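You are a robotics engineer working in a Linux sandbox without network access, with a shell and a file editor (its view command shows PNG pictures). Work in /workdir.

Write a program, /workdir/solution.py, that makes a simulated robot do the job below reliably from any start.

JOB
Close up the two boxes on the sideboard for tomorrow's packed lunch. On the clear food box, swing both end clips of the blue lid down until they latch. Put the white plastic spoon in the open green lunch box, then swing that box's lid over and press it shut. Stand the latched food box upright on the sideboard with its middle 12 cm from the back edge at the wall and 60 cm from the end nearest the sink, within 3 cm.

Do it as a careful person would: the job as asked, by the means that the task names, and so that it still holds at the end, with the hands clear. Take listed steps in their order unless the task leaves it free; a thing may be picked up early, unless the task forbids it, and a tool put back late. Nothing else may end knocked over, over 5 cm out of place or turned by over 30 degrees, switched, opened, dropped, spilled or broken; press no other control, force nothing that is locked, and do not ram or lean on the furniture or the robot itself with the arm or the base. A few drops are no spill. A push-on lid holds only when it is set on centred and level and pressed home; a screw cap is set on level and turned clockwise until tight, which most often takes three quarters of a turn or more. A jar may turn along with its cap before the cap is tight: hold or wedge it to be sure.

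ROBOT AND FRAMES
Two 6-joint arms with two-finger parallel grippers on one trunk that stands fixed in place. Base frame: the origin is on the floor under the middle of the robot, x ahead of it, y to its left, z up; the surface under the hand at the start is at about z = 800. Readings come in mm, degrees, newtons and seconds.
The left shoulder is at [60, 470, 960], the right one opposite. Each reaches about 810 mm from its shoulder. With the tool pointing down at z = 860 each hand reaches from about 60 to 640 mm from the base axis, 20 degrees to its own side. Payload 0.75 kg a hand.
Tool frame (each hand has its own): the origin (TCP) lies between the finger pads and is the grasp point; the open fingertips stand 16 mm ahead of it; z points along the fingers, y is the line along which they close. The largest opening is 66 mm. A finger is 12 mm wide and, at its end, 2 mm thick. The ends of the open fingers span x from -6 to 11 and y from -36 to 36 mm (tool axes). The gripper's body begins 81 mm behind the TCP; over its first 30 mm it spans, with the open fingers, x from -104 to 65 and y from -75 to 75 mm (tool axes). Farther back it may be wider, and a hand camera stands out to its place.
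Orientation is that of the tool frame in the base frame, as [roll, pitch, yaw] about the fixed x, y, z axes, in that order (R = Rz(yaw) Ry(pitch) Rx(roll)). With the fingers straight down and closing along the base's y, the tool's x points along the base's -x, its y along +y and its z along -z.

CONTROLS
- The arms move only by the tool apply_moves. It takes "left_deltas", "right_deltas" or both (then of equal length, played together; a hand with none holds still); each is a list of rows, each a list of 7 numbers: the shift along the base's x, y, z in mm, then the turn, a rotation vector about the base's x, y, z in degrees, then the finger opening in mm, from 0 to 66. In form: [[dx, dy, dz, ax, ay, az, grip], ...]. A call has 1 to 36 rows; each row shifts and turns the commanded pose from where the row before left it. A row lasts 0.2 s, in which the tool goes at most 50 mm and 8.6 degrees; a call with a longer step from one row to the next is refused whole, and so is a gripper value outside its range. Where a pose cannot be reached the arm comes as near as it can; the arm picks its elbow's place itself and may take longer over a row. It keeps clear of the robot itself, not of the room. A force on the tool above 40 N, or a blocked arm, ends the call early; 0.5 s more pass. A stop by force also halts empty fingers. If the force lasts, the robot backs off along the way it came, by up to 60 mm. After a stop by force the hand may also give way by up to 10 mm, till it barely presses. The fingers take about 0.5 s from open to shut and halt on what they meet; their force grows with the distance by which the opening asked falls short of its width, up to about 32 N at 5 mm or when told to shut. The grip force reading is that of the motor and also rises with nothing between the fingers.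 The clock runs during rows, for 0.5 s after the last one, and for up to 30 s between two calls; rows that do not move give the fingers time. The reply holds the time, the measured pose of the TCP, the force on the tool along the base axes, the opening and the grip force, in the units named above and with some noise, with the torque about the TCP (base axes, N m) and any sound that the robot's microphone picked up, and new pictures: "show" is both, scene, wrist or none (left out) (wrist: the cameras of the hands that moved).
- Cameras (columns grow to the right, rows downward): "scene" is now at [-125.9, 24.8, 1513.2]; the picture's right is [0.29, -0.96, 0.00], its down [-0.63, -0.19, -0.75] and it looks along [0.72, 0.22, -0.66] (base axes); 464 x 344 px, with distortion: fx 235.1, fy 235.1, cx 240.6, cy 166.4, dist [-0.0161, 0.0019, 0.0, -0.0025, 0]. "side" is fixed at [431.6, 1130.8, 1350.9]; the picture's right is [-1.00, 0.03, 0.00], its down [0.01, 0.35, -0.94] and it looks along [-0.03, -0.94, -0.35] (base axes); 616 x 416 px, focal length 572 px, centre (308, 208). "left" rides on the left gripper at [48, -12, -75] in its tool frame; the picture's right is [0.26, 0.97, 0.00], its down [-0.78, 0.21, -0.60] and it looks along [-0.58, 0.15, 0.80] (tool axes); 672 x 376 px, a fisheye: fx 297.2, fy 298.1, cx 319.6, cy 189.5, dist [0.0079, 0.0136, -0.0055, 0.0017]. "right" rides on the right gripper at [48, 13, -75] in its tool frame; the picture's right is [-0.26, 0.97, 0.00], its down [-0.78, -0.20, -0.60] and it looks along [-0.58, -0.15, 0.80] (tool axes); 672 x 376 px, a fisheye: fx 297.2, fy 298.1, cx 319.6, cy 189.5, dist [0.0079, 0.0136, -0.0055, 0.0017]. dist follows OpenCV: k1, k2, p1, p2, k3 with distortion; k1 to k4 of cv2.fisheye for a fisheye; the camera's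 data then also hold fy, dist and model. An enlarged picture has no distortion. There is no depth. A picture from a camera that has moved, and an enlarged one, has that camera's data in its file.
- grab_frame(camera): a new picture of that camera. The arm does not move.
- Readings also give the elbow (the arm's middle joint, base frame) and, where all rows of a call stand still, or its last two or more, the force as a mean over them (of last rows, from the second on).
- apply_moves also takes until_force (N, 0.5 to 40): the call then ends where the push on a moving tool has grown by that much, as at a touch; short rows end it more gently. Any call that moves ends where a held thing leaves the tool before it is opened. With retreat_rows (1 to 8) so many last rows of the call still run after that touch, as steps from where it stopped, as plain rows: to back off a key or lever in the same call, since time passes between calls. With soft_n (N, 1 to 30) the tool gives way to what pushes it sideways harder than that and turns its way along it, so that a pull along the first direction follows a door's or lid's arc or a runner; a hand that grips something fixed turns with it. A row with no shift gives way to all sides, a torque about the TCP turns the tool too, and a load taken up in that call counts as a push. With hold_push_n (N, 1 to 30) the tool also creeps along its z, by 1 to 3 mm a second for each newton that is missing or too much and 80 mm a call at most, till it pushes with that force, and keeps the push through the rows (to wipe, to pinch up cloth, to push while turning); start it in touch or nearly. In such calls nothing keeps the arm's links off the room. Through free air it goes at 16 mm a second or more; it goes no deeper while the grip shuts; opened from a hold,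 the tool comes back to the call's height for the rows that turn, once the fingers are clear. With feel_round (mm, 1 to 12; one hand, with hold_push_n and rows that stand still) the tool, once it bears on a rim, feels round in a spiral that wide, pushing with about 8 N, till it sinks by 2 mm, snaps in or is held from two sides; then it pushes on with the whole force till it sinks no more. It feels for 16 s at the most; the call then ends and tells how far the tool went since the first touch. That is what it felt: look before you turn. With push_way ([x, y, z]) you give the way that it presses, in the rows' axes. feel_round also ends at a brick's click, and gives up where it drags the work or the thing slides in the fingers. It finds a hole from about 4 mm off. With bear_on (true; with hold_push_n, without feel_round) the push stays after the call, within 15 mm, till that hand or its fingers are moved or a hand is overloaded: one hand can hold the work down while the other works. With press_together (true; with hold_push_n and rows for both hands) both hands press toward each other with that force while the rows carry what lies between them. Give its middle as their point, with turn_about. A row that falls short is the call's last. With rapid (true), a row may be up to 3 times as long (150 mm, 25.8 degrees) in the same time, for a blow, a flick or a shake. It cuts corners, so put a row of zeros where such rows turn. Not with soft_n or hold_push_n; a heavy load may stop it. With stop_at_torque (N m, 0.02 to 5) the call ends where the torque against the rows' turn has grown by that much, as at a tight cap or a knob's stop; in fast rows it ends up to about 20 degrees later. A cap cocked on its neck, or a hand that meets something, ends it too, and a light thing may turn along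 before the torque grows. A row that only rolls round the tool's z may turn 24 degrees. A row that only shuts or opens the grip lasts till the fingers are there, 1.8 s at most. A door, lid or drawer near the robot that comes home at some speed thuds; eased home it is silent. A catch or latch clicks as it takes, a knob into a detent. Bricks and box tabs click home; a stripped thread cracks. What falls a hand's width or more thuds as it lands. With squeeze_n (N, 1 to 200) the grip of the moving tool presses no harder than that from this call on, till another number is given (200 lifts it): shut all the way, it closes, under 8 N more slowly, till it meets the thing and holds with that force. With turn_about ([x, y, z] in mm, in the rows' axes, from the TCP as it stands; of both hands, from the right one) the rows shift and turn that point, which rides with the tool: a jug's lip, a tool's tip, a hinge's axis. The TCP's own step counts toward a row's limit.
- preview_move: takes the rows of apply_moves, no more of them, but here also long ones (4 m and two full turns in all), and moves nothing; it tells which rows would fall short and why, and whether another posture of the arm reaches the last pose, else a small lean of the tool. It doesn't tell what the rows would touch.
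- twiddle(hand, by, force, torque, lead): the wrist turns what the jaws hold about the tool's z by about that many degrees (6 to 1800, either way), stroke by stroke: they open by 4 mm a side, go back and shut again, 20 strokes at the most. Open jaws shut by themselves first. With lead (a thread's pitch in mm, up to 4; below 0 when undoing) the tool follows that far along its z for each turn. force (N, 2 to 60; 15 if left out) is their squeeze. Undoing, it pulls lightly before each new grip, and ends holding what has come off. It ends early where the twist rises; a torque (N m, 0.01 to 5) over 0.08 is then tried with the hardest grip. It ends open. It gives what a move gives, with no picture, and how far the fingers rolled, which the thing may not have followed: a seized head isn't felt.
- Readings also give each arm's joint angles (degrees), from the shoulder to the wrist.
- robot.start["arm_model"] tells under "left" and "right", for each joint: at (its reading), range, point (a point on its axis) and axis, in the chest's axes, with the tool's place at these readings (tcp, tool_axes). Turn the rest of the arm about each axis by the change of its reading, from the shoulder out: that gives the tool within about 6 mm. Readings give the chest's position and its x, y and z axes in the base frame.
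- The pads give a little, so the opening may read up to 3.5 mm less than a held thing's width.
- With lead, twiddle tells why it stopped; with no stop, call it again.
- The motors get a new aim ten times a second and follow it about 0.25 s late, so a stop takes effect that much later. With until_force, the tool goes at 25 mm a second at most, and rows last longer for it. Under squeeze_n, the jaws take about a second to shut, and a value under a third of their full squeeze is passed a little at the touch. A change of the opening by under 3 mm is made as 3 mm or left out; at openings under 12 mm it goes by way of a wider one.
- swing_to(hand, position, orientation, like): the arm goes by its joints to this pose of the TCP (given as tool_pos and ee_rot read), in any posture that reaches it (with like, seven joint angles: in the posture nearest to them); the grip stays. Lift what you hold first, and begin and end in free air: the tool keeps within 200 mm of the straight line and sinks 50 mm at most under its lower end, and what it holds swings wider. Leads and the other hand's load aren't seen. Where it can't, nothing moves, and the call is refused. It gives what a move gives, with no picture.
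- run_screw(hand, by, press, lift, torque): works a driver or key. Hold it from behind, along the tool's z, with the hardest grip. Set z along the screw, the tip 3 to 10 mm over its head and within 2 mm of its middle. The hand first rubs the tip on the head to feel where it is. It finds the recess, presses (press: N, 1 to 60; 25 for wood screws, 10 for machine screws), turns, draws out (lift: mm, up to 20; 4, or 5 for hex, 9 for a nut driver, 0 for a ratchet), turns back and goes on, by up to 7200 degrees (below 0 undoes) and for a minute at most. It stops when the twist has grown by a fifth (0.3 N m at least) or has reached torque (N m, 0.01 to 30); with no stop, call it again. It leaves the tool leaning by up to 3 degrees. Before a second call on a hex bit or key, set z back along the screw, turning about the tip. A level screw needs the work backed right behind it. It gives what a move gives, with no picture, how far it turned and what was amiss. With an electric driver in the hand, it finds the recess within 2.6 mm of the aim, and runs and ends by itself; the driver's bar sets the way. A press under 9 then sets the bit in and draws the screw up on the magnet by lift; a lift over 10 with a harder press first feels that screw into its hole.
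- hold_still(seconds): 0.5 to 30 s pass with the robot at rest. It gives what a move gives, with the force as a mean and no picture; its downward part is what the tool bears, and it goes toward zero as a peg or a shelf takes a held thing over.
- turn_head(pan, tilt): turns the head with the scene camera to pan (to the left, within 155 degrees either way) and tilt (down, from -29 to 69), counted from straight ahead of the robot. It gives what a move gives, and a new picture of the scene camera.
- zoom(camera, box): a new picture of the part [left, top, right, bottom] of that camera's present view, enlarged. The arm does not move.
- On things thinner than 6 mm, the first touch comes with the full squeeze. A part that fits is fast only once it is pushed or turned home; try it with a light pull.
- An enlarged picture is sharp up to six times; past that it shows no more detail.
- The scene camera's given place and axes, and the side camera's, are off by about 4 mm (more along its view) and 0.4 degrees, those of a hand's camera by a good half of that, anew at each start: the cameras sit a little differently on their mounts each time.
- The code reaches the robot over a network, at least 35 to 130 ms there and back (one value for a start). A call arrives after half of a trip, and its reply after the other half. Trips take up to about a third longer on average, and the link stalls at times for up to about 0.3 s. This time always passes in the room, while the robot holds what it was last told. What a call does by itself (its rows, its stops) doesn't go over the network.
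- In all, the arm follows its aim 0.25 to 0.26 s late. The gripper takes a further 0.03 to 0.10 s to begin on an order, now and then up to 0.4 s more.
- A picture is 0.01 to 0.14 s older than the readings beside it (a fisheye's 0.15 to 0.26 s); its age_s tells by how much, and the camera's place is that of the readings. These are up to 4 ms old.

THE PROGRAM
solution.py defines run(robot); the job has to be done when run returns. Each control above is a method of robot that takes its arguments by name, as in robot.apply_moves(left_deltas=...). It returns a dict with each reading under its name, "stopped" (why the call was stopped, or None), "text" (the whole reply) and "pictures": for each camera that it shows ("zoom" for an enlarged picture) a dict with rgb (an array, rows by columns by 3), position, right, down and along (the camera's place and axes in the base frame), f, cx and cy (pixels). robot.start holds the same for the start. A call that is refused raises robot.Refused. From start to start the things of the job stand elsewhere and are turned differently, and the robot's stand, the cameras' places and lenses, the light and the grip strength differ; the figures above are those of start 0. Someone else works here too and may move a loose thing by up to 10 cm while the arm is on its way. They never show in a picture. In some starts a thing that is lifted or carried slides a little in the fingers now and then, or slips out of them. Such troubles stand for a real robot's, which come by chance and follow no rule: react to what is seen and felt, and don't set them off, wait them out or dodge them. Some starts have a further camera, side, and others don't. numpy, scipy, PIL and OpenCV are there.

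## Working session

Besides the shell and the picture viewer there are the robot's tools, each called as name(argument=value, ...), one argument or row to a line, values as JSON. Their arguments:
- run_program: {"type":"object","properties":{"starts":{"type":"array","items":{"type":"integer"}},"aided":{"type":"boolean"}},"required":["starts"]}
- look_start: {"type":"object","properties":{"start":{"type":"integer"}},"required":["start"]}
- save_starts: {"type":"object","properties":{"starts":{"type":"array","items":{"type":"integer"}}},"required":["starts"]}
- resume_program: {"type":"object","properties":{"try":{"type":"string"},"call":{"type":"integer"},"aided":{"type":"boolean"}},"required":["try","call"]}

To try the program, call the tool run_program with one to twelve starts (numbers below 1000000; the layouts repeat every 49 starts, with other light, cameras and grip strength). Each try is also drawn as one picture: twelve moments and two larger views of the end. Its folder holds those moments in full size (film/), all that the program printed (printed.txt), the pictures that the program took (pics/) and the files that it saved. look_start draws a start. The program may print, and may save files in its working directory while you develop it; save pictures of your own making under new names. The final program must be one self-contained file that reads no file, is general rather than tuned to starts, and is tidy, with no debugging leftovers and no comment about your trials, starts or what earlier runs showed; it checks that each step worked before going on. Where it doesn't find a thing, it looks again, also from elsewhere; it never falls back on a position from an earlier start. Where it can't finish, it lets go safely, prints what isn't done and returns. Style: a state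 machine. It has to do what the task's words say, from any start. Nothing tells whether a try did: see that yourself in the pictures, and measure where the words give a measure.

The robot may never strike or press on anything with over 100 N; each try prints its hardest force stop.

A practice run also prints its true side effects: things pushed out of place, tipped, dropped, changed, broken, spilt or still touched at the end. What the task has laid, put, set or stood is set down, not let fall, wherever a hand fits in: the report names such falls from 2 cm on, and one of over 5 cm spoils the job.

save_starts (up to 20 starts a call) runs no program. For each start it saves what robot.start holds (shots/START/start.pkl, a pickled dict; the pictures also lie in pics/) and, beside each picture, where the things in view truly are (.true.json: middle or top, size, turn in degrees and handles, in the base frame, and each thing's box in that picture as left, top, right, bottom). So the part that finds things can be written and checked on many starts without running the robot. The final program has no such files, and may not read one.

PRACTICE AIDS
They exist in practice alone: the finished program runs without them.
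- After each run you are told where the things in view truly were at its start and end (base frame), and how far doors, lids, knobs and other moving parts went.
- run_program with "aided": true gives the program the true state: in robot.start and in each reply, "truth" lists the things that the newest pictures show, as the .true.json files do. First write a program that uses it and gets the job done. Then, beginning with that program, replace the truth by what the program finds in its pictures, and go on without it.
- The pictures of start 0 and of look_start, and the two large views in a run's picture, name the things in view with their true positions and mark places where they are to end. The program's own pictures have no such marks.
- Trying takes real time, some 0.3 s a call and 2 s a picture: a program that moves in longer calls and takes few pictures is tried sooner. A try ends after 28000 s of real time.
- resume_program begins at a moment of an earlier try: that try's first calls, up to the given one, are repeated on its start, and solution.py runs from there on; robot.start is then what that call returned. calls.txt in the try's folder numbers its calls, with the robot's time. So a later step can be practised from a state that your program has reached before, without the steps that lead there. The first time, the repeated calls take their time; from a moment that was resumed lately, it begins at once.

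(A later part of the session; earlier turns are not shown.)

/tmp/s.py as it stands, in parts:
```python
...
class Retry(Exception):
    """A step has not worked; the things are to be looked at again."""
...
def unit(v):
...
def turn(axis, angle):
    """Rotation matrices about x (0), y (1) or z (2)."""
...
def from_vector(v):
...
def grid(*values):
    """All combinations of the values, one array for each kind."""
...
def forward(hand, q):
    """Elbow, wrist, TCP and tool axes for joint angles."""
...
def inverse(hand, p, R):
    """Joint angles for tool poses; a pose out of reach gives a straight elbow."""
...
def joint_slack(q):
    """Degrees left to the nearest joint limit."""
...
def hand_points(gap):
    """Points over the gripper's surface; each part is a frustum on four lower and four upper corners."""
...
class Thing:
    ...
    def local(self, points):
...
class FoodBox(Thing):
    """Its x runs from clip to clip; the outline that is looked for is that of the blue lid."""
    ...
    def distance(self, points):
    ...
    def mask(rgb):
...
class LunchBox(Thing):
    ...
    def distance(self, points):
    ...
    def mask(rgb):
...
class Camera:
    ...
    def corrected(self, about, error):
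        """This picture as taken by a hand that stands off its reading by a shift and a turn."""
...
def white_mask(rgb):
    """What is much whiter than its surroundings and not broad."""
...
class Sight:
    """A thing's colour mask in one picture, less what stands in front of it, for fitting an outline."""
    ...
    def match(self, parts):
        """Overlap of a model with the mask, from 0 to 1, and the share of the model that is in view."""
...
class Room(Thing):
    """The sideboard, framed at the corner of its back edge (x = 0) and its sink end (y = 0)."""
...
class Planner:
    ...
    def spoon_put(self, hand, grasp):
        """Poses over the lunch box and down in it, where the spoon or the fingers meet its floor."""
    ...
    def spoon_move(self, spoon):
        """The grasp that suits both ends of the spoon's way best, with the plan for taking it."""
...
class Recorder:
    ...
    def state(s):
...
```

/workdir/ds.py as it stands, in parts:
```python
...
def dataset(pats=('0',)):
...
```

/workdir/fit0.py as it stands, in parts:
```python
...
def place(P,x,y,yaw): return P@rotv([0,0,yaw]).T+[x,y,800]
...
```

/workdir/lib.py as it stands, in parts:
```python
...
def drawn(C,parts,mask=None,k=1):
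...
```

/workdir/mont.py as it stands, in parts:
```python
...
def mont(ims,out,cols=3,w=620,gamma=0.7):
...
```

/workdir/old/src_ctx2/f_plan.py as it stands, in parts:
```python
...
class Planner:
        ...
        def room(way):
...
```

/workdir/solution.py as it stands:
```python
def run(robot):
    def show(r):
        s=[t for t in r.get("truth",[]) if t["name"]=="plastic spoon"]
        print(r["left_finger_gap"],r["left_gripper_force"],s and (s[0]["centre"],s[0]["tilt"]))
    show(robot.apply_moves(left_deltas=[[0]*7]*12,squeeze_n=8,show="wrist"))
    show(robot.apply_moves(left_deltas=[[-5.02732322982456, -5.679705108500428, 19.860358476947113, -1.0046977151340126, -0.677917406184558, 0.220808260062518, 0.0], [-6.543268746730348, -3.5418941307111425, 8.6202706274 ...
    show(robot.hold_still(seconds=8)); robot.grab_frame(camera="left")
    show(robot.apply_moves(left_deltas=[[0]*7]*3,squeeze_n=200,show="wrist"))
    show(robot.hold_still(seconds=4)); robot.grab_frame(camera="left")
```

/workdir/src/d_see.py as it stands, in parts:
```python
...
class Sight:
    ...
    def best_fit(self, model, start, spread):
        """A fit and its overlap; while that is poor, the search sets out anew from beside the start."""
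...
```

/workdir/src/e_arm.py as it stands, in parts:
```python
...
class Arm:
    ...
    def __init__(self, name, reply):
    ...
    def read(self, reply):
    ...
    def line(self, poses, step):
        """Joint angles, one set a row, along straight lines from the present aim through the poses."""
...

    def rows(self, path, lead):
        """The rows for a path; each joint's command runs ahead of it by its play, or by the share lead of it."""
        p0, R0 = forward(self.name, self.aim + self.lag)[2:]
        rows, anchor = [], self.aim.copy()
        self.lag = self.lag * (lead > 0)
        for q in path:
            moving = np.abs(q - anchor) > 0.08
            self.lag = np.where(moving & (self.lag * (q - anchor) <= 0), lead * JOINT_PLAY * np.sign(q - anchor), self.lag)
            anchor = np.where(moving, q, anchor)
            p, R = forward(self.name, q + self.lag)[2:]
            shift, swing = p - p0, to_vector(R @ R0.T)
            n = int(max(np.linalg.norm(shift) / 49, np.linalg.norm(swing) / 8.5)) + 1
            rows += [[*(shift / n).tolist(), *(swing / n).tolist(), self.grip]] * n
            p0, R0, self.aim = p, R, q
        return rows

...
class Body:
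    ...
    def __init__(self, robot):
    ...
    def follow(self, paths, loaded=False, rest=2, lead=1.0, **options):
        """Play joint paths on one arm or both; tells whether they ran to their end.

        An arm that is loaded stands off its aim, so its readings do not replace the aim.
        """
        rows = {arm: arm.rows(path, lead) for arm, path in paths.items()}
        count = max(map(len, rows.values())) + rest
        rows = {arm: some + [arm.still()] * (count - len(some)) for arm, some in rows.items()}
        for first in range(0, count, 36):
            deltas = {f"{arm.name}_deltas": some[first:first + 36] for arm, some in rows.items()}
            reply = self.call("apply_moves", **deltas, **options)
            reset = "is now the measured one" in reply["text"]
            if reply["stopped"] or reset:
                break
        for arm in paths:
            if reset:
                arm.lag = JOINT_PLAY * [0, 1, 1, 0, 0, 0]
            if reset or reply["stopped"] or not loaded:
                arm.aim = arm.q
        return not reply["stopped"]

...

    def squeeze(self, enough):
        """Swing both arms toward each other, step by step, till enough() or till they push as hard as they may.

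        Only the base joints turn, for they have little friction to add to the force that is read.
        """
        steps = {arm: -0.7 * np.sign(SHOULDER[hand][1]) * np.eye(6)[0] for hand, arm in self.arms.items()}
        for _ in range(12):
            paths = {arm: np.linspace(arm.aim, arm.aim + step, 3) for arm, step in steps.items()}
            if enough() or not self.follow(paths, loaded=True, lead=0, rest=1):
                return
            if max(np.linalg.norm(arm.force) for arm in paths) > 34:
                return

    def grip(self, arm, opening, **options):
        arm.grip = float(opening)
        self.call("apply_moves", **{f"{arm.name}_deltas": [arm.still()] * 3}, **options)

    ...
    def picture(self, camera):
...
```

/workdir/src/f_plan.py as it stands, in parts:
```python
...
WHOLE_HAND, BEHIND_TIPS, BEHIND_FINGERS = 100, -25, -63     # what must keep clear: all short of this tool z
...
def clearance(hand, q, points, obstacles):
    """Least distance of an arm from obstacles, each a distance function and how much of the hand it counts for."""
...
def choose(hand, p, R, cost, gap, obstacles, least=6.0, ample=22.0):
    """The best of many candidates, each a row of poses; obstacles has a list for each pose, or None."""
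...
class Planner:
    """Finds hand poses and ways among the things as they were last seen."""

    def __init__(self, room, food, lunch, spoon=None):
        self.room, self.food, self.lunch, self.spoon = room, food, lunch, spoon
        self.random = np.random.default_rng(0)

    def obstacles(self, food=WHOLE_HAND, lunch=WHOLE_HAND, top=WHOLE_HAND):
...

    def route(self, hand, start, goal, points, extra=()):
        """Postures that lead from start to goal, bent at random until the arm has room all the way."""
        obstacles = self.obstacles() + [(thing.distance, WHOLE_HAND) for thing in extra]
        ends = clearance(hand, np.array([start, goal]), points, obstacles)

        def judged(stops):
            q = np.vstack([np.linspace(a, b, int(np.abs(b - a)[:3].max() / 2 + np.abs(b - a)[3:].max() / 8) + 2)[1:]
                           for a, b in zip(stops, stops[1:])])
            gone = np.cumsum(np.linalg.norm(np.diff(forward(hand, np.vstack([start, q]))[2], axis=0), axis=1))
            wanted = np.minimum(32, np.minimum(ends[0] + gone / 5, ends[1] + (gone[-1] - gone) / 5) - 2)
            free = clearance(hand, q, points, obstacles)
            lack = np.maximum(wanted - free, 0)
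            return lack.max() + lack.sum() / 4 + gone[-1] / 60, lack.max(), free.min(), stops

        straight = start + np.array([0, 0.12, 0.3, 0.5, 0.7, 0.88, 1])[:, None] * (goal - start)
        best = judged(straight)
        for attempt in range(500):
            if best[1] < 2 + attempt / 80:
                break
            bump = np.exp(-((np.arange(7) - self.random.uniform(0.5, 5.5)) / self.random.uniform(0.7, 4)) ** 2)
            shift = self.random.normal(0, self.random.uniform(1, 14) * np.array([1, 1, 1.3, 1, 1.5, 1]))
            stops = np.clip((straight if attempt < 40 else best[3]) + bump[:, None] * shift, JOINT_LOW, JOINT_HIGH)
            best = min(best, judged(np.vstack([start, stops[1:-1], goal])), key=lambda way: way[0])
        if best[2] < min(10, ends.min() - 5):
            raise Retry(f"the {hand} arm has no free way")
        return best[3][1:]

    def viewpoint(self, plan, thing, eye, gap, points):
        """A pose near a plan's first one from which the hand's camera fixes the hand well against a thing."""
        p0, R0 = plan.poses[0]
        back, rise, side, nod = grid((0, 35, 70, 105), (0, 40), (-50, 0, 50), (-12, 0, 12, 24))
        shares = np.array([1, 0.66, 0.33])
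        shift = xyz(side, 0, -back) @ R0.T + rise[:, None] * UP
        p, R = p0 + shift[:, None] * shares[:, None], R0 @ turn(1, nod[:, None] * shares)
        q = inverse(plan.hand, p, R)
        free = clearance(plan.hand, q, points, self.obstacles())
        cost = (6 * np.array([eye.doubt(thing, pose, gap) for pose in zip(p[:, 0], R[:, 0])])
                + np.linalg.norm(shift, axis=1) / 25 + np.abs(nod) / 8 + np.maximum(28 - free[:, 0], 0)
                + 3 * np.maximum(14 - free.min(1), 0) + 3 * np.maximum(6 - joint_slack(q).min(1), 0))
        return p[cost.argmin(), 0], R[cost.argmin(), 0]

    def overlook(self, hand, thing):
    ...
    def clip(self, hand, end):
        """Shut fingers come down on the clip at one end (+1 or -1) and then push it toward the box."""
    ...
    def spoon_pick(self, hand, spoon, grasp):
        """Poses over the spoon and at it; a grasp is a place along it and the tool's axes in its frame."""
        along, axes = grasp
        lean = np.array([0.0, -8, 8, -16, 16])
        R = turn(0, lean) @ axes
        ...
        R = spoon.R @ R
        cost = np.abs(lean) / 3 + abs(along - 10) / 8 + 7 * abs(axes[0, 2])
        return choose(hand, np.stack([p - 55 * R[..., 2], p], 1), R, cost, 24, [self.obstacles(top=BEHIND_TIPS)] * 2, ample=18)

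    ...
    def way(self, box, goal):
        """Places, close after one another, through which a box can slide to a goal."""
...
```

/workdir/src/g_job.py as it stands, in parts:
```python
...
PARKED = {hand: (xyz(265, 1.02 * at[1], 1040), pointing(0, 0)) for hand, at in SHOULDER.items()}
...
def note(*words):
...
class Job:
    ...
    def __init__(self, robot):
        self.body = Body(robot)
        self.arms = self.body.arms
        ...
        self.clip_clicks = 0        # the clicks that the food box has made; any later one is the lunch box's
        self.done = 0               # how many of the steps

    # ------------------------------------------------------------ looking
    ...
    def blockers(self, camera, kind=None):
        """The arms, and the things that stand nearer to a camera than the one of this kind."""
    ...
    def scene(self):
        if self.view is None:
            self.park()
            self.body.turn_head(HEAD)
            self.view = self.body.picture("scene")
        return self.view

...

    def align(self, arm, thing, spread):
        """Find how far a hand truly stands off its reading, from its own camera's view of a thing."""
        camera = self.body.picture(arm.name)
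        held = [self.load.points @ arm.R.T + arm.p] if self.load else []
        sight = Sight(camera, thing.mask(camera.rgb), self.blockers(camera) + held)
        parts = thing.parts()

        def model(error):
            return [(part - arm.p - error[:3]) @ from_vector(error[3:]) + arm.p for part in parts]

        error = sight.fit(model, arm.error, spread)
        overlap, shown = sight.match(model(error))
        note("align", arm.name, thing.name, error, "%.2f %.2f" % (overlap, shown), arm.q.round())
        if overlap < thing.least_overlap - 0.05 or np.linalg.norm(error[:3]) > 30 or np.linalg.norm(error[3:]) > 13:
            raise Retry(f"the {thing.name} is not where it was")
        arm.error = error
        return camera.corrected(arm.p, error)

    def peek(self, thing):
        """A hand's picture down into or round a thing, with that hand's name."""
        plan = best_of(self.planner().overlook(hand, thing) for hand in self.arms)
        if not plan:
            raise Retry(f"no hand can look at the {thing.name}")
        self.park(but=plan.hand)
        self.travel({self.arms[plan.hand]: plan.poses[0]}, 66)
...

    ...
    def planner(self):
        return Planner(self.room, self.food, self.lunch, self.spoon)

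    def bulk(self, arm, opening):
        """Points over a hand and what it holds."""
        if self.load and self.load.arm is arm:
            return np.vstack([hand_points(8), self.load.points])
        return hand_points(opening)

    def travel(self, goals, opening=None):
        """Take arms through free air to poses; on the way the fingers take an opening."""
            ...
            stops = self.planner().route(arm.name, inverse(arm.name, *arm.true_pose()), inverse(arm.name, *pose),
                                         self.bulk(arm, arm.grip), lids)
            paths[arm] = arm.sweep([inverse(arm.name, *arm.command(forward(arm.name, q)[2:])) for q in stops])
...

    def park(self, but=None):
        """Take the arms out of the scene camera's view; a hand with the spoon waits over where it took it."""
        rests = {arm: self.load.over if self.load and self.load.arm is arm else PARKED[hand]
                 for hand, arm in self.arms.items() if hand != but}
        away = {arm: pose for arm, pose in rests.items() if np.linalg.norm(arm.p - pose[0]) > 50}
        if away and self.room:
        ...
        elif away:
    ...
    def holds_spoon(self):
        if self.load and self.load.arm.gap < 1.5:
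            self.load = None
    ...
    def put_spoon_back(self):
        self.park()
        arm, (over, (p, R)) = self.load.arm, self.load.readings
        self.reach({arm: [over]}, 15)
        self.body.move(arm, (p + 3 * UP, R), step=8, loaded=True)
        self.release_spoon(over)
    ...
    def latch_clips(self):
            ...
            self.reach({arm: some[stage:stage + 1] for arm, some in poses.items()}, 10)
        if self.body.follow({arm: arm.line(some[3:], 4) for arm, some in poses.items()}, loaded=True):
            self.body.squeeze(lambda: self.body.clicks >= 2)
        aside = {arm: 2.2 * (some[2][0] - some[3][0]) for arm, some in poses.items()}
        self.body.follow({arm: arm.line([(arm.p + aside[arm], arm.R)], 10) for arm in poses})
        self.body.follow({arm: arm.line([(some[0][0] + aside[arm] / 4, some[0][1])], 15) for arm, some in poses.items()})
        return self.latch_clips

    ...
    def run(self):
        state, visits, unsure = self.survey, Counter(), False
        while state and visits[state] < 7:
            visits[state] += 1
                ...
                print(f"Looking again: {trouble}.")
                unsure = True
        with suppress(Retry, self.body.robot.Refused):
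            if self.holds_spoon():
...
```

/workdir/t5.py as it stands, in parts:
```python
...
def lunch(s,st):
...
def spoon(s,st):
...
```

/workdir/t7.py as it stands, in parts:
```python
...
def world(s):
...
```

resume_program(
  try="runs/020_start106",
  call=84,
  aided=true,
)

```text
start 106: the program ran to its end; ended at 183 s after 7 calls; force stops 0; side effects: none; picture: runs/022_start106/film.png
truly, at the start (base frame, mm): left food box clip middle [500.0, -267.0, 863.0], turned to 100.0 degrees (shut 0.0, open 100.0); right food box clip middle [500.0, -73.0, 863.0], turned to 100.0 degrees (shut 0.0, open 100.0); plastic spoon middle [379.0, 213.0, 806.0], turned 48.0 degrees; lunch box middle [540.0, 110.0, 821.0], turned 90.0 degrees; lunch box lid middle [428.0, 110.0, 910.0], turned to 105.0 degrees (shut 0.0, open 105.0); food box middle [500.0, -170.0, 830.0], turned 90.0 degrees; lid middle [500.0, -170.0, 859.0], turned 90.0 degrees
truly, at the end (base frame, mm): left food box clip middle [464.0, -332.0, 852.0], turned to 0.0 degrees (shut 0.0, open 100.0); right food box clip middle [452.0, -162.0, 852.0], turned to 0.0 degrees (shut 0.0, open 100.0); plastic spoon middle [374.0, 216.0, 806.0], turned 47.0 degrees; lunch box middle [540.0, 110.0, 821.0], turned 90.0 degrees; lunch box lid middle [428.0, 110.0, 910.0], turned to 105.0 degrees (shut 0.0, open 105.0); food box middle [458.0, -247.0, 830.0], turned 94.0 degrees; cereal bowl middle [650.0, 370.0, 834.0], turned 90.0 degrees; lid middle [458.0, -247.0, 859.0], turned 94.0 degrees; lid middle [648.0, -550.0, 907.0], turned -95.0 degrees; fragrant rice box middle [648.0, -410.0, 885.0], turned -90.0 degrees; left sideboard door middle [349.0, 210.0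, 425.0], turned to 0.0 degrees (shut 0.0, open 108.0); tea tin middle [648.0, -550.0, 856.0], turned -95.0 degrees
truly, parts that move: left food box clip turns from 0 (shut) to 100 (open) degrees: 100 at the start, 0 to 100 on the way, 0 at the end; right food box clip turns from 0 (shut) to 100 (open) degrees: 100 at the start, 0 to 100 on the way, 0 at the end; lunch box lid turns from 0 (shut) to 105 (open) degrees: 105 at the start, 105 to 105 on the way, 105 at the end; left sideboard door turns from 0 (shut) to 108 (open) degrees: 0 at the start, 0 to 0 on the way, 0 at the end
20.0 5.1 ([378.0, 214.0, 806.0], 0)
0.0 0.0 ([374.0, 216.0, 806.0], 0)
0.0 0.1 ([374.0, 216.0, 806.0], 0)
0.0 0.0 ([374.0, 216.0, 806.0], 0)
0.0 0.0 ([374.0, 216.0, 806.0], 0)
```

```bash
cd /workdir && sed -i 's/\[\[0\]\*7\]\*12,squeeze_n=8/[[0]*7]*3,squeeze_n=200/' solution.py && python3 - <<'EOF'
from lib import *
st=pickle.load(open('shots/0/start.pkl','rb')); print([j['range'] for j in st['arm_model']['left']['joints']] if 'joints' in st['arm_model']['left'] else st['arm_model']['left'])
# smallest elbow that was reached without complaint
out=[]
for run in glob.glob('runs/0[12]*'):
    try: log=pickle.load(open(run+'/log.pkl','rb'))
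    except Exception: continue
    for (name,kw),r in log:
        if name=='apply_moves':
            for h in('left','right'):
                if h+'_deltas' in kw: out.append((r[h+'_joint angles'][3],'out of reach' in r['text'],run[5:]))
print(sorted(out)[:8],[o for o in out if o[1]])
EOF
```

```text
{'at': [50.13, 7.67, 0.0, 75.24, -0.01, 97.96, 50.05], 'range': [[-175.0, 175.0], [-104.0, 70.0], [0.0, 0.0], [2.0, 178.0], [-175.0, 175.0], [-105.0, 126.0], [-175.0, 175.0]], 'point': [[60.0, 470.0, -48.0], [60.0, 470.0, 0.0], [60.0, 470.0, 0.0], [123.5, 394.0, 289.4], [250.7, 241.7, 314.1], [314.3, 165.5, 326.4], [313.3, 166.7, 221.7]], 'axis': [[0.0, 0.0, -1.0], [0.7675, 0.641, 0.0], [0.0, 0.0, 0.0], [0.7675, 0.641, 0.0], [-0.6361, 0.7616, -0.1235], [0.7675, 0.641, 0.0002], [0.0095, -0.0117, 0.9999]], 'slides': [False, False, False, False, False, False, False], 'tcp': [312.5, 167.8, 126.7], 'tool_axes': [[-1.0, 0.0005, 0.0087], [0.0006, 0.9999, 0.0117], [-0.0087, 0.0117, -0.9999]]}Traceback (most recent call last):
  File "<stdin>", line 8, in <module>
ValueError: too many values to unpack (expected 2)
```

resume_program(
  try="runs/020_start106",
  call=84,
  aided=true,
)

```text
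start 106: the program ran to its end; ended at 177 s after 7 calls; force stops 0; side effects: spoon is still touched; picture: runs/023_start106/film.png
truly, at the start (base frame, mm): left food box clip middle [500.0, -267.0, 863.0], turned to 100.0 degrees (shut 0.0, open 100.0); right food box clip middle [500.0, -73.0, 863.0], turned to 100.0 degrees (shut 0.0, open 100.0); plastic spoon middle [379.0, 213.0, 806.0], turned 48.0 degrees; lunch box middle [540.0, 110.0, 821.0], turned 90.0 degrees; lunch box lid middle [428.0, 110.0, 910.0], turned to 105.0 degrees (shut 0.0, open 105.0); food box middle [500.0, -170.0, 830.0], turned 90.0 degrees; lid middle [500.0, -170.0, 859.0], turned 90.0 degrees
truly, at the end (base frame, mm): left food box clip middle [464.0, -332.0, 852.0], turned to 0.0 degrees (shut 0.0, open 100.0); right food box clip middle [452.0, -162.0, 852.0], turned to 0.0 degrees (shut 0.0, open 100.0); plastic spoon middle [343.0, 203.0, 847.0], turned 47.0 degrees; lunch box middle [540.0, 110.0, 821.0], turned 90.0 degrees; lunch box lid middle [428.0, 110.0, 910.0], turned to 105.0 degrees (shut 0.0, open 105.0); food box middle [458.0, -247.0, 830.0], turned 94.0 degrees; cereal bowl middle [650.0, 370.0, 834.0], turned 90.0 degrees; lid middle [458.0, -247.0, 859.0], turned 94.0 degrees; lid middle [648.0, -550.0, 907.0], turned -95.0 degrees; fragrant rice box middle [648.0, -410.0, 885.0], turned -90.0 degrees; left sideboard door middle [349.0, 210.0, 425.0], turned to 0.0 degrees (shut 0.0, open 108.0); tea tin middle [648.0, -550.0, 856.0], turned -95.0 degrees
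truly, parts that move: left food box clip turns from 0 (shut) to 100 (open) degrees: 100 at the start, 0 to 100 on the way, 0 at the end; right food box clip turns from 0 (shut) to 100 (open) degrees: 100 at the start, 0 to 100 on the way, 0 at the end; lunch box lid turns from 0 (shut) to 105 (open) degrees: 105 at the start, 105 to 105 on the way, 105 at the end; left sideboard door turns from 0 (shut) to 108 (open) degrees: 0 at the start, 0 to 0 on the way, 0 at the end
8.8 29.3 ([377.0, 215.0, 806.0], 0)
0.8 29.1 ([343.0, 203.0, 847.0], 76)
0.8 29.4 ([343.0, 203.0, 847.0], 76)
0.8 29.2 ([343.0, 203.0, 847.0], 76)
0.8 29.1 ([343.0, 203.0, 847.0], 75)
```

```bash
cd /workdir && ls runs/023_start106/pics | grep png; python3 - <<'EOF'
from ds import *
ims=[cv2.imread(sorted(glob.glob('runs/023_start106/pics/*left.png'))[-1])]
for a in dataset(('019_start103','019_start112','020_start102')):
    if a['held'] and len(ims)<4 and not any(a['run']==getattr(drawn,'last',0) for _ in [0]): drawn.last=a['run']; ims.append(drawn(a['C'],a['held'],white_mask(a['C'].rgb)))
mont(ims,'pics/m.png',2,600)
out=[]
for run in glob.glob('runs/01[3-9]*')+glob.glob('runs/020*'):
    try: log=pickle.load(open(run+'/log.pkl','rb'))
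    except Exception: continue
    for (name,kw),r in log:
        if name=='apply_moves':
            for h in('left','right'):
                if h+'_deltas' in kw: out.append((r[h+'_joint angles'][3],'out of reach' in r['text'],run[5:]))
print(sorted(out)[:8],[o for o in out if o[1]])
EOF
```

```text
106_left.png
107_left.png
110_left.png
111_left.png
113_left.png
[(13.1, True, '020_start127'), (13.3, True, '014_start107'), (14.0, True, '014_start107'), (14.2, True, '014_start107'), (15.1, True, '014_start107'), (19.3, True, '014_start107'), (23.0, False, '020_start106'), (23.0, False, '020_start106')] [(14.0, True, '014_start107'), (87.9, True, '014_start107'), (13.3, True, '014_start107'), (85.0, True, '014_start107'), (19.3, True, '014_start107'), (65.8, True, '014_start107'), (15.1, True, '014_start107'), (45.6, True, '014_start107'), (14.2, True, '014_start107'), (44.1, True, '014_start107'), (13.1, True, '020_start127')]
```

View /workdir/pics/m.png

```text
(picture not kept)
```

```bash
cd /workdir && python3 - <<'EOF'
from lib import *
g=[]
for run in glob.glob('runs/019*')+glob.glob('runs/020*'):
    log=pickle.load(open(run+'/log.pkl','rb'))
    for (name,kw),r in log:
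        if name=='apply_moves':
            for h in('left','right'):
                if h+'_deltas' in kw and kw[h+'_deltas'][0][6]==0 and r[h+'_finger_gap']<3 and run[-3:]!='106': g.append(r[h+'_finger_gap'])
print(Counter(g))
EOF
python3 - <<'EOF'
p='/workdir/src/e_arm.py'; s=open(p).read()
s=s.replace('''            p, R = forward(self.name, q + self.lag)[2:]
''','''            p, R = forward(self.name, np.maximum(q + self.lag, JOINT_LOW - 4))[2:]
''')
s=s.replace('''        p0, R0 = forward(self.name, self.aim + self.lag)[2:]
''','''        p0, R0 = forward(self.name, np.maximum(self.aim + self.lag, JOINT_LOW - 4))[2:]
''')
open(p,'w').write(s)
EOF
grep -n "JOINT_LOW" src/*.py
```

```text
Counter({0.0: 706})
src/a_kin.py:82:JOINT_LOW = np.array([-120.0, -60, 17, -115, 17, -170])
src/a_kin.py:112:    return np.minimum(q - JOINT_LOW, JOINT_HIGH - q).min(-1)
src/e_arm.py:55:        p0, R0 = forward(self.name, np.maximum(self.aim + self.lag, JOINT_LOW - 4))[2:]
src/e_arm.py:62:            p, R = forward(self.name, np.maximum(q + self.lag, JOINT_LOW - 4))[2:]
src/f_plan.py:112:            stops = np.clip((straight if attempt < 40 else best[3]) + bump[:, None] * shift, JOINT_LOW, JOINT_HIGH)
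```

```bash
cd /workdir && python3 - <<'EOF'
p='/workdir/src/e_arm.py'; s=open(p).read()
s=s.replace('''            p, R = forward(self.name, np.maximum(q + self.lag, JOINT_LOW - 4))[2:]
''','''            p, R = self.order(q)
''')
s=s.replace('''        p0, R0 = forward(self.name, np.maximum(self.aim + self.lag, JOINT_LOW - 4))[2:]
''','''        p0, R0 = self.order(self.aim)
''')
s=s.replace('''    def rows(self, path, lead):''','''    def order(self, q):
        """The pose to ask for so that the joints come to some angles, or as near as the elbow allows."""
        q = q + self.lag
        q[2] = max(q[2], JOINT_LOW[2] - 4)
        return forward(self.name, q)[2:]

    def rows(self, path, lead):''')
s=s.replace('''            reset = "is now the measured one" in reply["text"]
            if reply["stopped"] or reset:
                break
''','''            reset = "is now the measured one" in reply["text"]
            stopped = bool(reply["stopped"]) or "out of reach" in reply["text"]
            if stopped or reset:
                break
''').replace('''            if reset or reply["stopped"] or not loaded:
                arm.aim = arm.q
        return not reply["stopped"]''','''            if reset or stopped or not loaded:
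                arm.aim = arm.q
        return not stopped''')
a=s.index('    def squeeze'); b=s.index('    def grip(')
s=s[:a]+'''    def squeeze(self, ways, enough):
        """Push with both hands, each its way and step by step, till enough() or till they push as hard as they may.

        Only the base joints turn, for they have little friction to add to the force that is read.
        An arm that would swing across its way just holds against the other.
        """
        swings = {arm: unit(np.cross(UP, arm.p - SHOULDER[arm.name])) @ unit(way) for arm, way in ways.items()}
        best = max(map(abs, swings.values()))
        steps = {arm: np.sign(swing) * np.eye(6)[0] for arm, swing in swings.items() if abs(swing) > 0.75 * best}
        for _ in range(14):
            paths = {arm: np.linspace(arm.aim, arm.aim + step / len(steps) ** 0.5, 3) for arm, step in steps.items()}
            if enough() or not self.follow(paths, loaded=True, lead=0, rest=1):
                return
            if min(np.linalg.norm(arm.force) for arm in paths) > 33:
                return

'''+s[b:]
open(p,'w').write(s)

p='/workdir/src/f_plan.py'; s=open(p).read()
a=s.index('    def route('); b=s.index('    def viewpoint(')
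s=s[:a]+'''    def route(self, hand, start, goal, points, extra=(), laden=False):
        """Postures that lead from start to goal, bent at random until the way is free and short.

        A laden hand keeps low and over the sideboard where it can.
        """
        obstacles = self.obstacles() + [(thing.distance, WHOLE_HAND) for thing in extra]
        ends = clearance(hand, np.array([start, goal]), points, obstacles)
        low = np.minimum.reduce([JOINT_LOW + [0, 0, 12, 0, 6, 0], start, goal])

        def judged(stops):
            q = np.vstack([np.linspace(a, b, int(np.abs(b - a)[:3].max() / 2 + np.abs(b - a)[3:].max() / 8) + 2)[1:]
                           for a, b in zip(stops, stops[1:])])
            places = self.room.local(forward(hand, np.vstack([start, q]))[2])
            steps = np.linalg.norm(np.diff(places, axis=0), axis=1)
            gone = np.cumsum(steps)
            wanted = np.minimum(32, np.minimum(ends[0] + gone / 5, ends[1] + (gone[-1] - gone) / 5) - 2)
            free = clearance(hand, q, points, obstacles)
            lack = np.maximum(wanted - free, 0)
            risk = laden * steps @ (places[1:, 2] / 200 + np.clip((40 - Room.DEPTH - places[1:, 0]) / 20, 0, 4))
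            return lack.max() + lack.sum() / 4 + (gone[-1] + risk) / 60, lack.max(), free.min(), stops

        straight = start + np.array([0, 0.12, 0.3, 0.5, 0.7, 0.88, 1])[:, None] * (goal - start)
        best = judged(straight)
        least = 200 if laden else 80 if best[1] > 2 else 0
        for attempt in range(600):
            if attempt >= least and best[1] < 2 + attempt / 100:
                break
            bump = np.exp(-((np.arange(7) - self.random.uniform(0.5, 5.5)) / self.random.uniform(0.7, 4)) ** 2)[:, None]
            shift = self.random.normal(0, self.random.uniform(1, 22 if attempt < 60 else 12) * np.array([1, 1, 1.3, 1, 1.5, 1]))
            base = straight if attempt < 60 else best[3] + bump * (straight - best[3]) * self.random.choice([0, 0, 0.3])
            stops = np.clip(base + bump * shift * (self.random.random(6) < 0.6), low, JOINT_HIGH)
            best = min(best, judged(np.vstack([start, stops[1:-1], goal])), key=lambda way: way[0])
        if best[2] < min(10, ends.min() - 5):
            raise Retry(f"the {hand} arm has no free way")
        return best[3][1:]

    def aside(self, hand, grasp):
        """A pose low over the sideboard, out of the scene camera's way, in which a hand can wait with the spoon."""
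        x, y, yaw = grid(range(50 - Room.DEPTH, -250, 40), range(-900, -59, 40), range(0, 360, 30))
        p = self.room.world(xyz(x, y, 90))
        cost = np.linalg.norm(p - SHOULDER[hand], axis=1) / 8 - np.minimum(self.lunch.distance(p), 250) / 8
        return choose(hand, p[:, None], turn(2, yaw) @ grasp[1], cost, 8, [self.obstacles()], least=25, ample=50)

'''+s[b:]
s=s.replace('''    def __init__(self, room, food, lunch, spoon=None):
        self.room, self.food, self.lunch, self.spoon = room, food, lunch, spoon
        self.random = np.random.default_rng(0)
''','''    def __init__(self, room, food, lunch, spoon=None, setbacks=0):
        self.room, self.food, self.lunch, self.spoon = room, food, lunch, spoon
        self.random, self.setbacks = np.random.default_rng(setbacks), setbacks
''')
s=s.replace('''        """A pose near a plan's first one from which the hand's camera fixes the hand well against a thing."""''','''        """A pose near a plan's first one from which the hand's camera fixes the hand well against a thing.

        After setbacks the choice varies, so that a poor view is not tried again and again.
        """''')
s=s.replace('''3 * np.maximum(6 - joint_slack(q).min(1), 0))
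''','''3 * np.maximum(6 - joint_slack(q).min(1), 0)
                + self.random.uniform(0, 4 * min(self.setbacks, 2), len(p)))
''')
s=s.replace("cost = np.abs(lean) / 3 + abs(along - 10) / 8","cost = (lean / 5) ** 2 + abs(along - 10) / 8")
open(p,'w').write(s)

p='/workdir/src/g_job.py'; s=open(p).read()
s=s.replace('''        self.done = 0               # how many of the steps
''','''        self.doubted = None         # the thing that a hand's camera last failed to find in its place
        self.setbacks = 0
        self.done = 0               # how many of the steps
''')
a=s.index('    def align('); b=s.index('    def peek(')
s=s[:a]+'''    def align(self, arm, thing, spread):
        """Find how far a hand truly stands off its reading, from its own camera's view of a thing.

        A poorer match will do where the thing was doubted before and has since been seen at the same place.
        """
        camera = self.body.picture(arm.name)
        held = [self.load.points @ arm.R.T + arm.p] if self.load else []
        sight = Sight(camera, thing.mask(camera.rgb), self.blockers(camera.corrected(arm.p, arm.error), type(thing)) + held)
        parts = thing.parts()

        def model(error):
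            return [(part - arm.p - error[:3]) @ from_vector(error[3:]) + arm.p for part in parts]

        error, overlap = sight.best_fit(model, arm.error, spread)
        note("align", arm.name, thing.name, error, "%.2f %.2f" % sight.match(model(error)), arm.q.round())
        confirmed = type(self.doubted) is type(thing) and np.abs(self.doubted.state - thing.state)[:3].max() < 4
        if (overlap < thing.least_overlap - (0.25 if confirmed else 0.06)
                or np.linalg.norm(error[:3]) > 30 or np.linalg.norm(error[3:]) > 13):
            self.doubted = thing
            raise Retry(f"the {thing.name} is not where it was")
        arm.error = error
        return camera.corrected(arm.p, error)

'''+s[b:]
s=s.replace("return Planner(self.room, self.food, self.lunch, self.spoon)","return Planner(self.room, self.food, self.lunch, self.spoon, self.setbacks)")
s=s.replace('''        if self.load and self.load.arm is arm:
            return np.vstack([hand_points(8), self.load.points])
        return hand_points(opening)
''','''        return np.vstack([hand_points(8), self.load.points]) if self.laden(arm) else hand_points(opening)
''').replace('''    def bulk(self, arm, opening):''','''    def laden(self, arm):
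        return self.load is not None and self.load.arm is arm

    def bulk(self, arm, opening):''')
s=s.replace("self.bulk(arm, arm.grip), lids)","self.bulk(arm, arm.grip), lids, self.laden(arm))")
s=s.replace('''        """Take the arms out of the scene camera's view; a hand with the spoon waits over where it took it."""
        rests = {arm: self.load.over if self.load and self.load.arm is arm else PARKED[hand]
                 for hand, arm in self.arms.items() if hand != but}
''','''        """Take the arms out of the scene camera's view."""
        rests = {arm: PARKED[hand] for hand, arm in self.arms.items() if hand != but}
        for arm in filter(self.laden, rests):
            plan = self.planner().aside(arm.name, self.load.grasp)
            rests[arm] = plan.poses[0] if plan else self.load.over
''')
s=s.replace("self.load.arm.gap < 1.5","self.load.arm.gap < 0.2")
s=s.replace('''        self.park()
        arm, (over, (p, R)) = self.load.arm, self.load.readings
        self.reach''','''        arm, (over, (p, R)) = self.load.arm, self.load.readings
        self.travel({arm: self.load.over})
        self.reach''')
s=s.replace('''        if self.body.follow({arm: arm.line(some[3:], 4) for arm, some in poses.items()}, loaded=True):
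            self.body.squeeze(lambda: self.body.clicks >= 2)
        aside = {arm: 2.2 * (some[2][0] - some[3][0]) for arm, some in poses.items()}
        self.body.follow({arm: arm.line([(arm.p + aside[arm], arm.R)], 10) for arm in poses})
        self.body.follow({arm: arm.line([(some[0][0] + aside[arm] / 4, some[0][1])], 15) for arm, some in poses.items()})
''','''        inward = {arm: unit(some[3][0] - some[2][0]) for arm, some in poses.items()}
        if self.body.follow({arm: arm.line(some[3:], 4) for arm, some in poses.items()}, loaded=True):
            self.body.squeeze(inward, lambda: self.body.clicks >= 2)
        self.body.follow({arm: arm.line([(arm.p - 22 * inward[arm], arm.R)], 10) for arm in poses})
        self.body.follow({arm: arm.line([(some[0][0] - 6 * inward[arm], some[0][1])], 15) for arm, some in poses.items()})
''')
s=s.replace("while state and visits[state] < 7:","while state and visits[state] < 9:")
s=s.replace('''                unsure = True
''','''                self.setbacks, unsure = self.setbacks + 1, True
''')
open(p,'w').write(s)
EOF
cat t14.py; cat t7.py | head -20
```

```text
from t7 import *
for s in (list(map(int,sys.argv[1:]))):
    R,F,L,S=world(s); P=Planner(R,F,L,S); t0=time.time(); o='%2d Fx%d y%4d'%(s,F.origin[0],L.yaw)
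    pl=P.better_place(F,Planner.clips,28); P.food=F.moved(pl); c=P.clips()
    o+=' food %s %s'%((pl-F.origin)[:2].round(),[x and round(x.score) for x in c]); P.food=FoodBox([*pl[:2],F.yaw,0,0])
    P.spoon=Spoon([*L.world([0,-5,0])[:2],L.yaw+10]); pl=P.better_place(L,Planner.lid_pushes,22)
    sl=np.linalg.norm(pl-L.origin)>1 and P.slide(L,pl); P.lunch=L.moved(pl); p,=P.lid_pushes()
    o+=' lunch %s %s push %s'%((pl-L.origin)[:2].round(),d(sl) if sl else '',d(p))
    if p: o+=' facing %.2f'%(p.poses[0][1][:,2]@L.R@turn(0,-105)@-UP)
    P.spoon=None; P.lunch=LunchBox([*pl[:2],L.yaw,0])
    if sl: o+=' back '+d(P.slide(P.lunch,L.origin))
    P.lunch=LunchBox([*L.state[:3],0]); o+=' stand '+d(P.slide(P.food,R.goal()))
    print(o,'%.0fs'%(time.time()-t0),flush=True)
from lib import *
from tab import truth
import os
def world(s):
    T=truth(s); T.setdefault('left food box clip',{'now':100}); T.setdefault('right food box clip',{'now':100})
    F,L,S=things_of(T); R=Room([*(F.origin[:2]+[247,620]),0])
    cells=R.MAP_CORNER+R.CELL*np.moveaxis(np.indices((43,116,32)),0,-1)
    f=((abs(cells[...,0]+75)<60)&(abs(cells[...,1]+80)<60)&(cells[...,2]<=75))|((abs(cells[...,0]+75)<60)&(abs(cells[...,1]+860)<70)&(cells[...,2]<=180))
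    R.clutter=10*distance_transform_edt(~f)-20
    return R,F,L,S
def d(P,k=0):
    if not P: return '   --------      '
    R=P.poses[k][1]; return '%s%3.0f c%2.0f(%4.0f,%2.0f)'%(P.hand[0],P.score,P.clearance,azimuth(R[:,2]),np.degrees(np.arccos(-R[2,2])))
if __name__=='__main__':
  for s in (list(map(int,sys.argv[1:])) or sorted(int(x) for x in os.listdir('shots') if os.path.exists(f'shots/{x}/start.pkl'))):
    R,F,L,S=world(s); P=Planner(R,F,L); t0=time.time()
    o='%2d y%4d clip %s %s'%(s,L.yaw,d(P.clip('left',1)),'')
    pk,g=P.spoon_move(S); o+=' pick '+d(pk)+' put '+d(pk and P.spoon_put(pk.hand,g))+(' %3d'%g[0] if g else '')
    push=best_of(P.lid_push(h) for h in SHOULDER); o+=' push '+d(push)
    if not push or push.score<15:
```

```bash
cd /workdir && cat > t23.py <<'EOF'
from t7 import *
for s in map(int,sys.argv[1:]):
    R,F,L,S=world(s); F=FoodBox([*F.state[:3],0,0]); P=Planner(R,F,L); t0=time.time()
    pk,g=P.spoon_move(S); put=P.spoon_put(pk.hand,g); h=pk.hand
    lean=np.degrees(np.arcsin(pk.poses[1][1][2,1]))
    pts=np.vstack([hand_points(8),(np.vstack(S.parts())-pk.poses[1][0])@pk.poses[1][1]]); t1=time.time()
    q0,q1=inverse(h,*pk.poses[0]),inverse(h,*put.poses[0]); st=[q0,*P.route(h,q0,q1,pts,(),True)]
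    q=np.vstack([np.linspace(a,b,10) for a,b in zip(st,st[1:])]); p=R.local(forward(h,q)[2]); t2=time.time()
    a=P.aside(h,g)
    print('%2d %s pick %2.0f lean %3.0f al %3d put %2.0f | len %4.0f zmax %3.0f edge %4.0f clear %3.0f elbow %2.0f  %.0fs %.0fs'%(s,h[0],pk.score,lean,g[0],put.score,np.linalg.norm(np.diff(p,axis=0),axis=1).sum(),p[:,2].max(),p[:,0].min()+420,clearance(h,q,pts,P.obstacles()).min(),q[:,2].min(),t1-t0,t2-t1),a and R.local(a.poses[0][0]).round(),flush=True)
EOF
export OMP_NUM_THREADS=1; python3 t23.py 0 1 2 3 4 5 6 7 8 9 10 11 12 13 > a.txt & python3 t23.py 14 15 16 17 25 26 27 29 30 31 32 33 35 36 > b.txt; wait; cat a.txt b.txt
```

```text
 0 l pick 34 lean   0 al  10 put 34 | len  178 zmax 104 edge  117 clear  27 elbow 39  1s 4s [-370.  -60.   90.]
 1 l pick 31 lean   8 al  10 put 28 | len  213 zmax 107 edge   45 clear  25 elbow 39  2s 3s [-370.  -60.   90.]
 2 l pick 34 lean   0 al  10 put 32 | len  216 zmax  99 edge   49 clear  27 elbow 37  1s 5s [-370.  -60.   90.]
 3 l pick 33 lean   0 al  10 put 34 | len  579 zmax 217 edge   50 clear  18 elbow 37  1s 5s [-370.  -60.   90.]
 4 l pick 32 lean   0 al  10 put 28 | len  227 zmax 116 edge   85 clear  27 elbow 31  2s 3s [-370.  -60.   90.]
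 5 l pick 24 lean  -8 al  10 put 28 | len  792 zmax 238 edge  -50 clear  17 elbow 30  1s 7s [-370.  -60.   90.]
 6 l pick 29 lean   0 al -20 put 34 | len  665 zmax 320 edge   28 clear  -1 elbow 53  1s 6s [-370.  -60.   90.]
 7 l pick 34 lean   0 al  10 put 33 | len  276 zmax  97 edge  104 clear  27 elbow 32  1s 5s [-370.  -60.   90.]
 8 l pick 24 lean  -8 al -20 put 32 | len  617 zmax 210 edge    1 clear  28 elbow 46  1s 7s [-370.  -60.   90.]
 9 l pick 10 lean -16 al  10 put 34 | len  713 zmax 210 edge  -14 clear  22 elbow 38  1s 10s [-370.  -60.   90.]
14 r pick 28 lean  -8 al  10 put 28 | len  266 zmax 120 edge   38 clear  23 elbow 38  1s 4s [-370. -900.   90.]
15 l pick 33 lean   0 al  10 put 34 | len  557 zmax 232 edge   43 clear  19 elbow 51  1s 12s [-370.  -60.   90.]
16 l pick 29 lean   0 al -20 put 34 | len  474 zmax 117 edge   27 clear  20 elbow 47  1s 8s [-370.  -60.   90.]
17 l pick 33 lean   0 al  10 put 31 | len  277 zmax 116 edge   67 clear  23 elbow 36  2s 3s [-370.  -60.   90.]
25 l pick 29 lean  -8 al  10 put 13 | len  628 zmax 217 edge   26 clear  11 elbow 29  3s 6s [-370.  -60.   90.]
26 l pick 28 lean   0 al -20 put 25 | len  341 zmax 151 edge   39 clear  24 elbow 33  3s 4s [-370.  -60.   90.]Traceback (most recent call last):
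  File "/workdir/t23.py", line 7, in <module>
    q0,q1=inverse(h,*pk.poses[0]),inverse(h,*put.poses[0]); st=[q0,*P.route(h,q0,q1,pts,(),True)]
                                                                    ~~~~~~~^^^^^^^^^^^^^^^^^^^^^
  File "/workdir/src/f_plan.py", line 124, in route
    raise Retry(f"the {hand} arm has no free way")
lib.Retry: the left arm has no free way
Traceback (most recent call last):
  File "/workdir/t23.py", line 7, in <module>
    q0,q1=inverse(h,*pk.poses[0]),inverse(h,*put.poses[0]); st=[q0,*P.route(h,q0,q1,pts,(),True)]
                                                                    ~~~~~~~^^^^^^^^^^^^^^^^^^^^^
  File "/workdir/src/f_plan.py", line 124, in route
    raise Retry(f"the {hand} arm has no free way")
lib.Retry: the left arm has no free way
```

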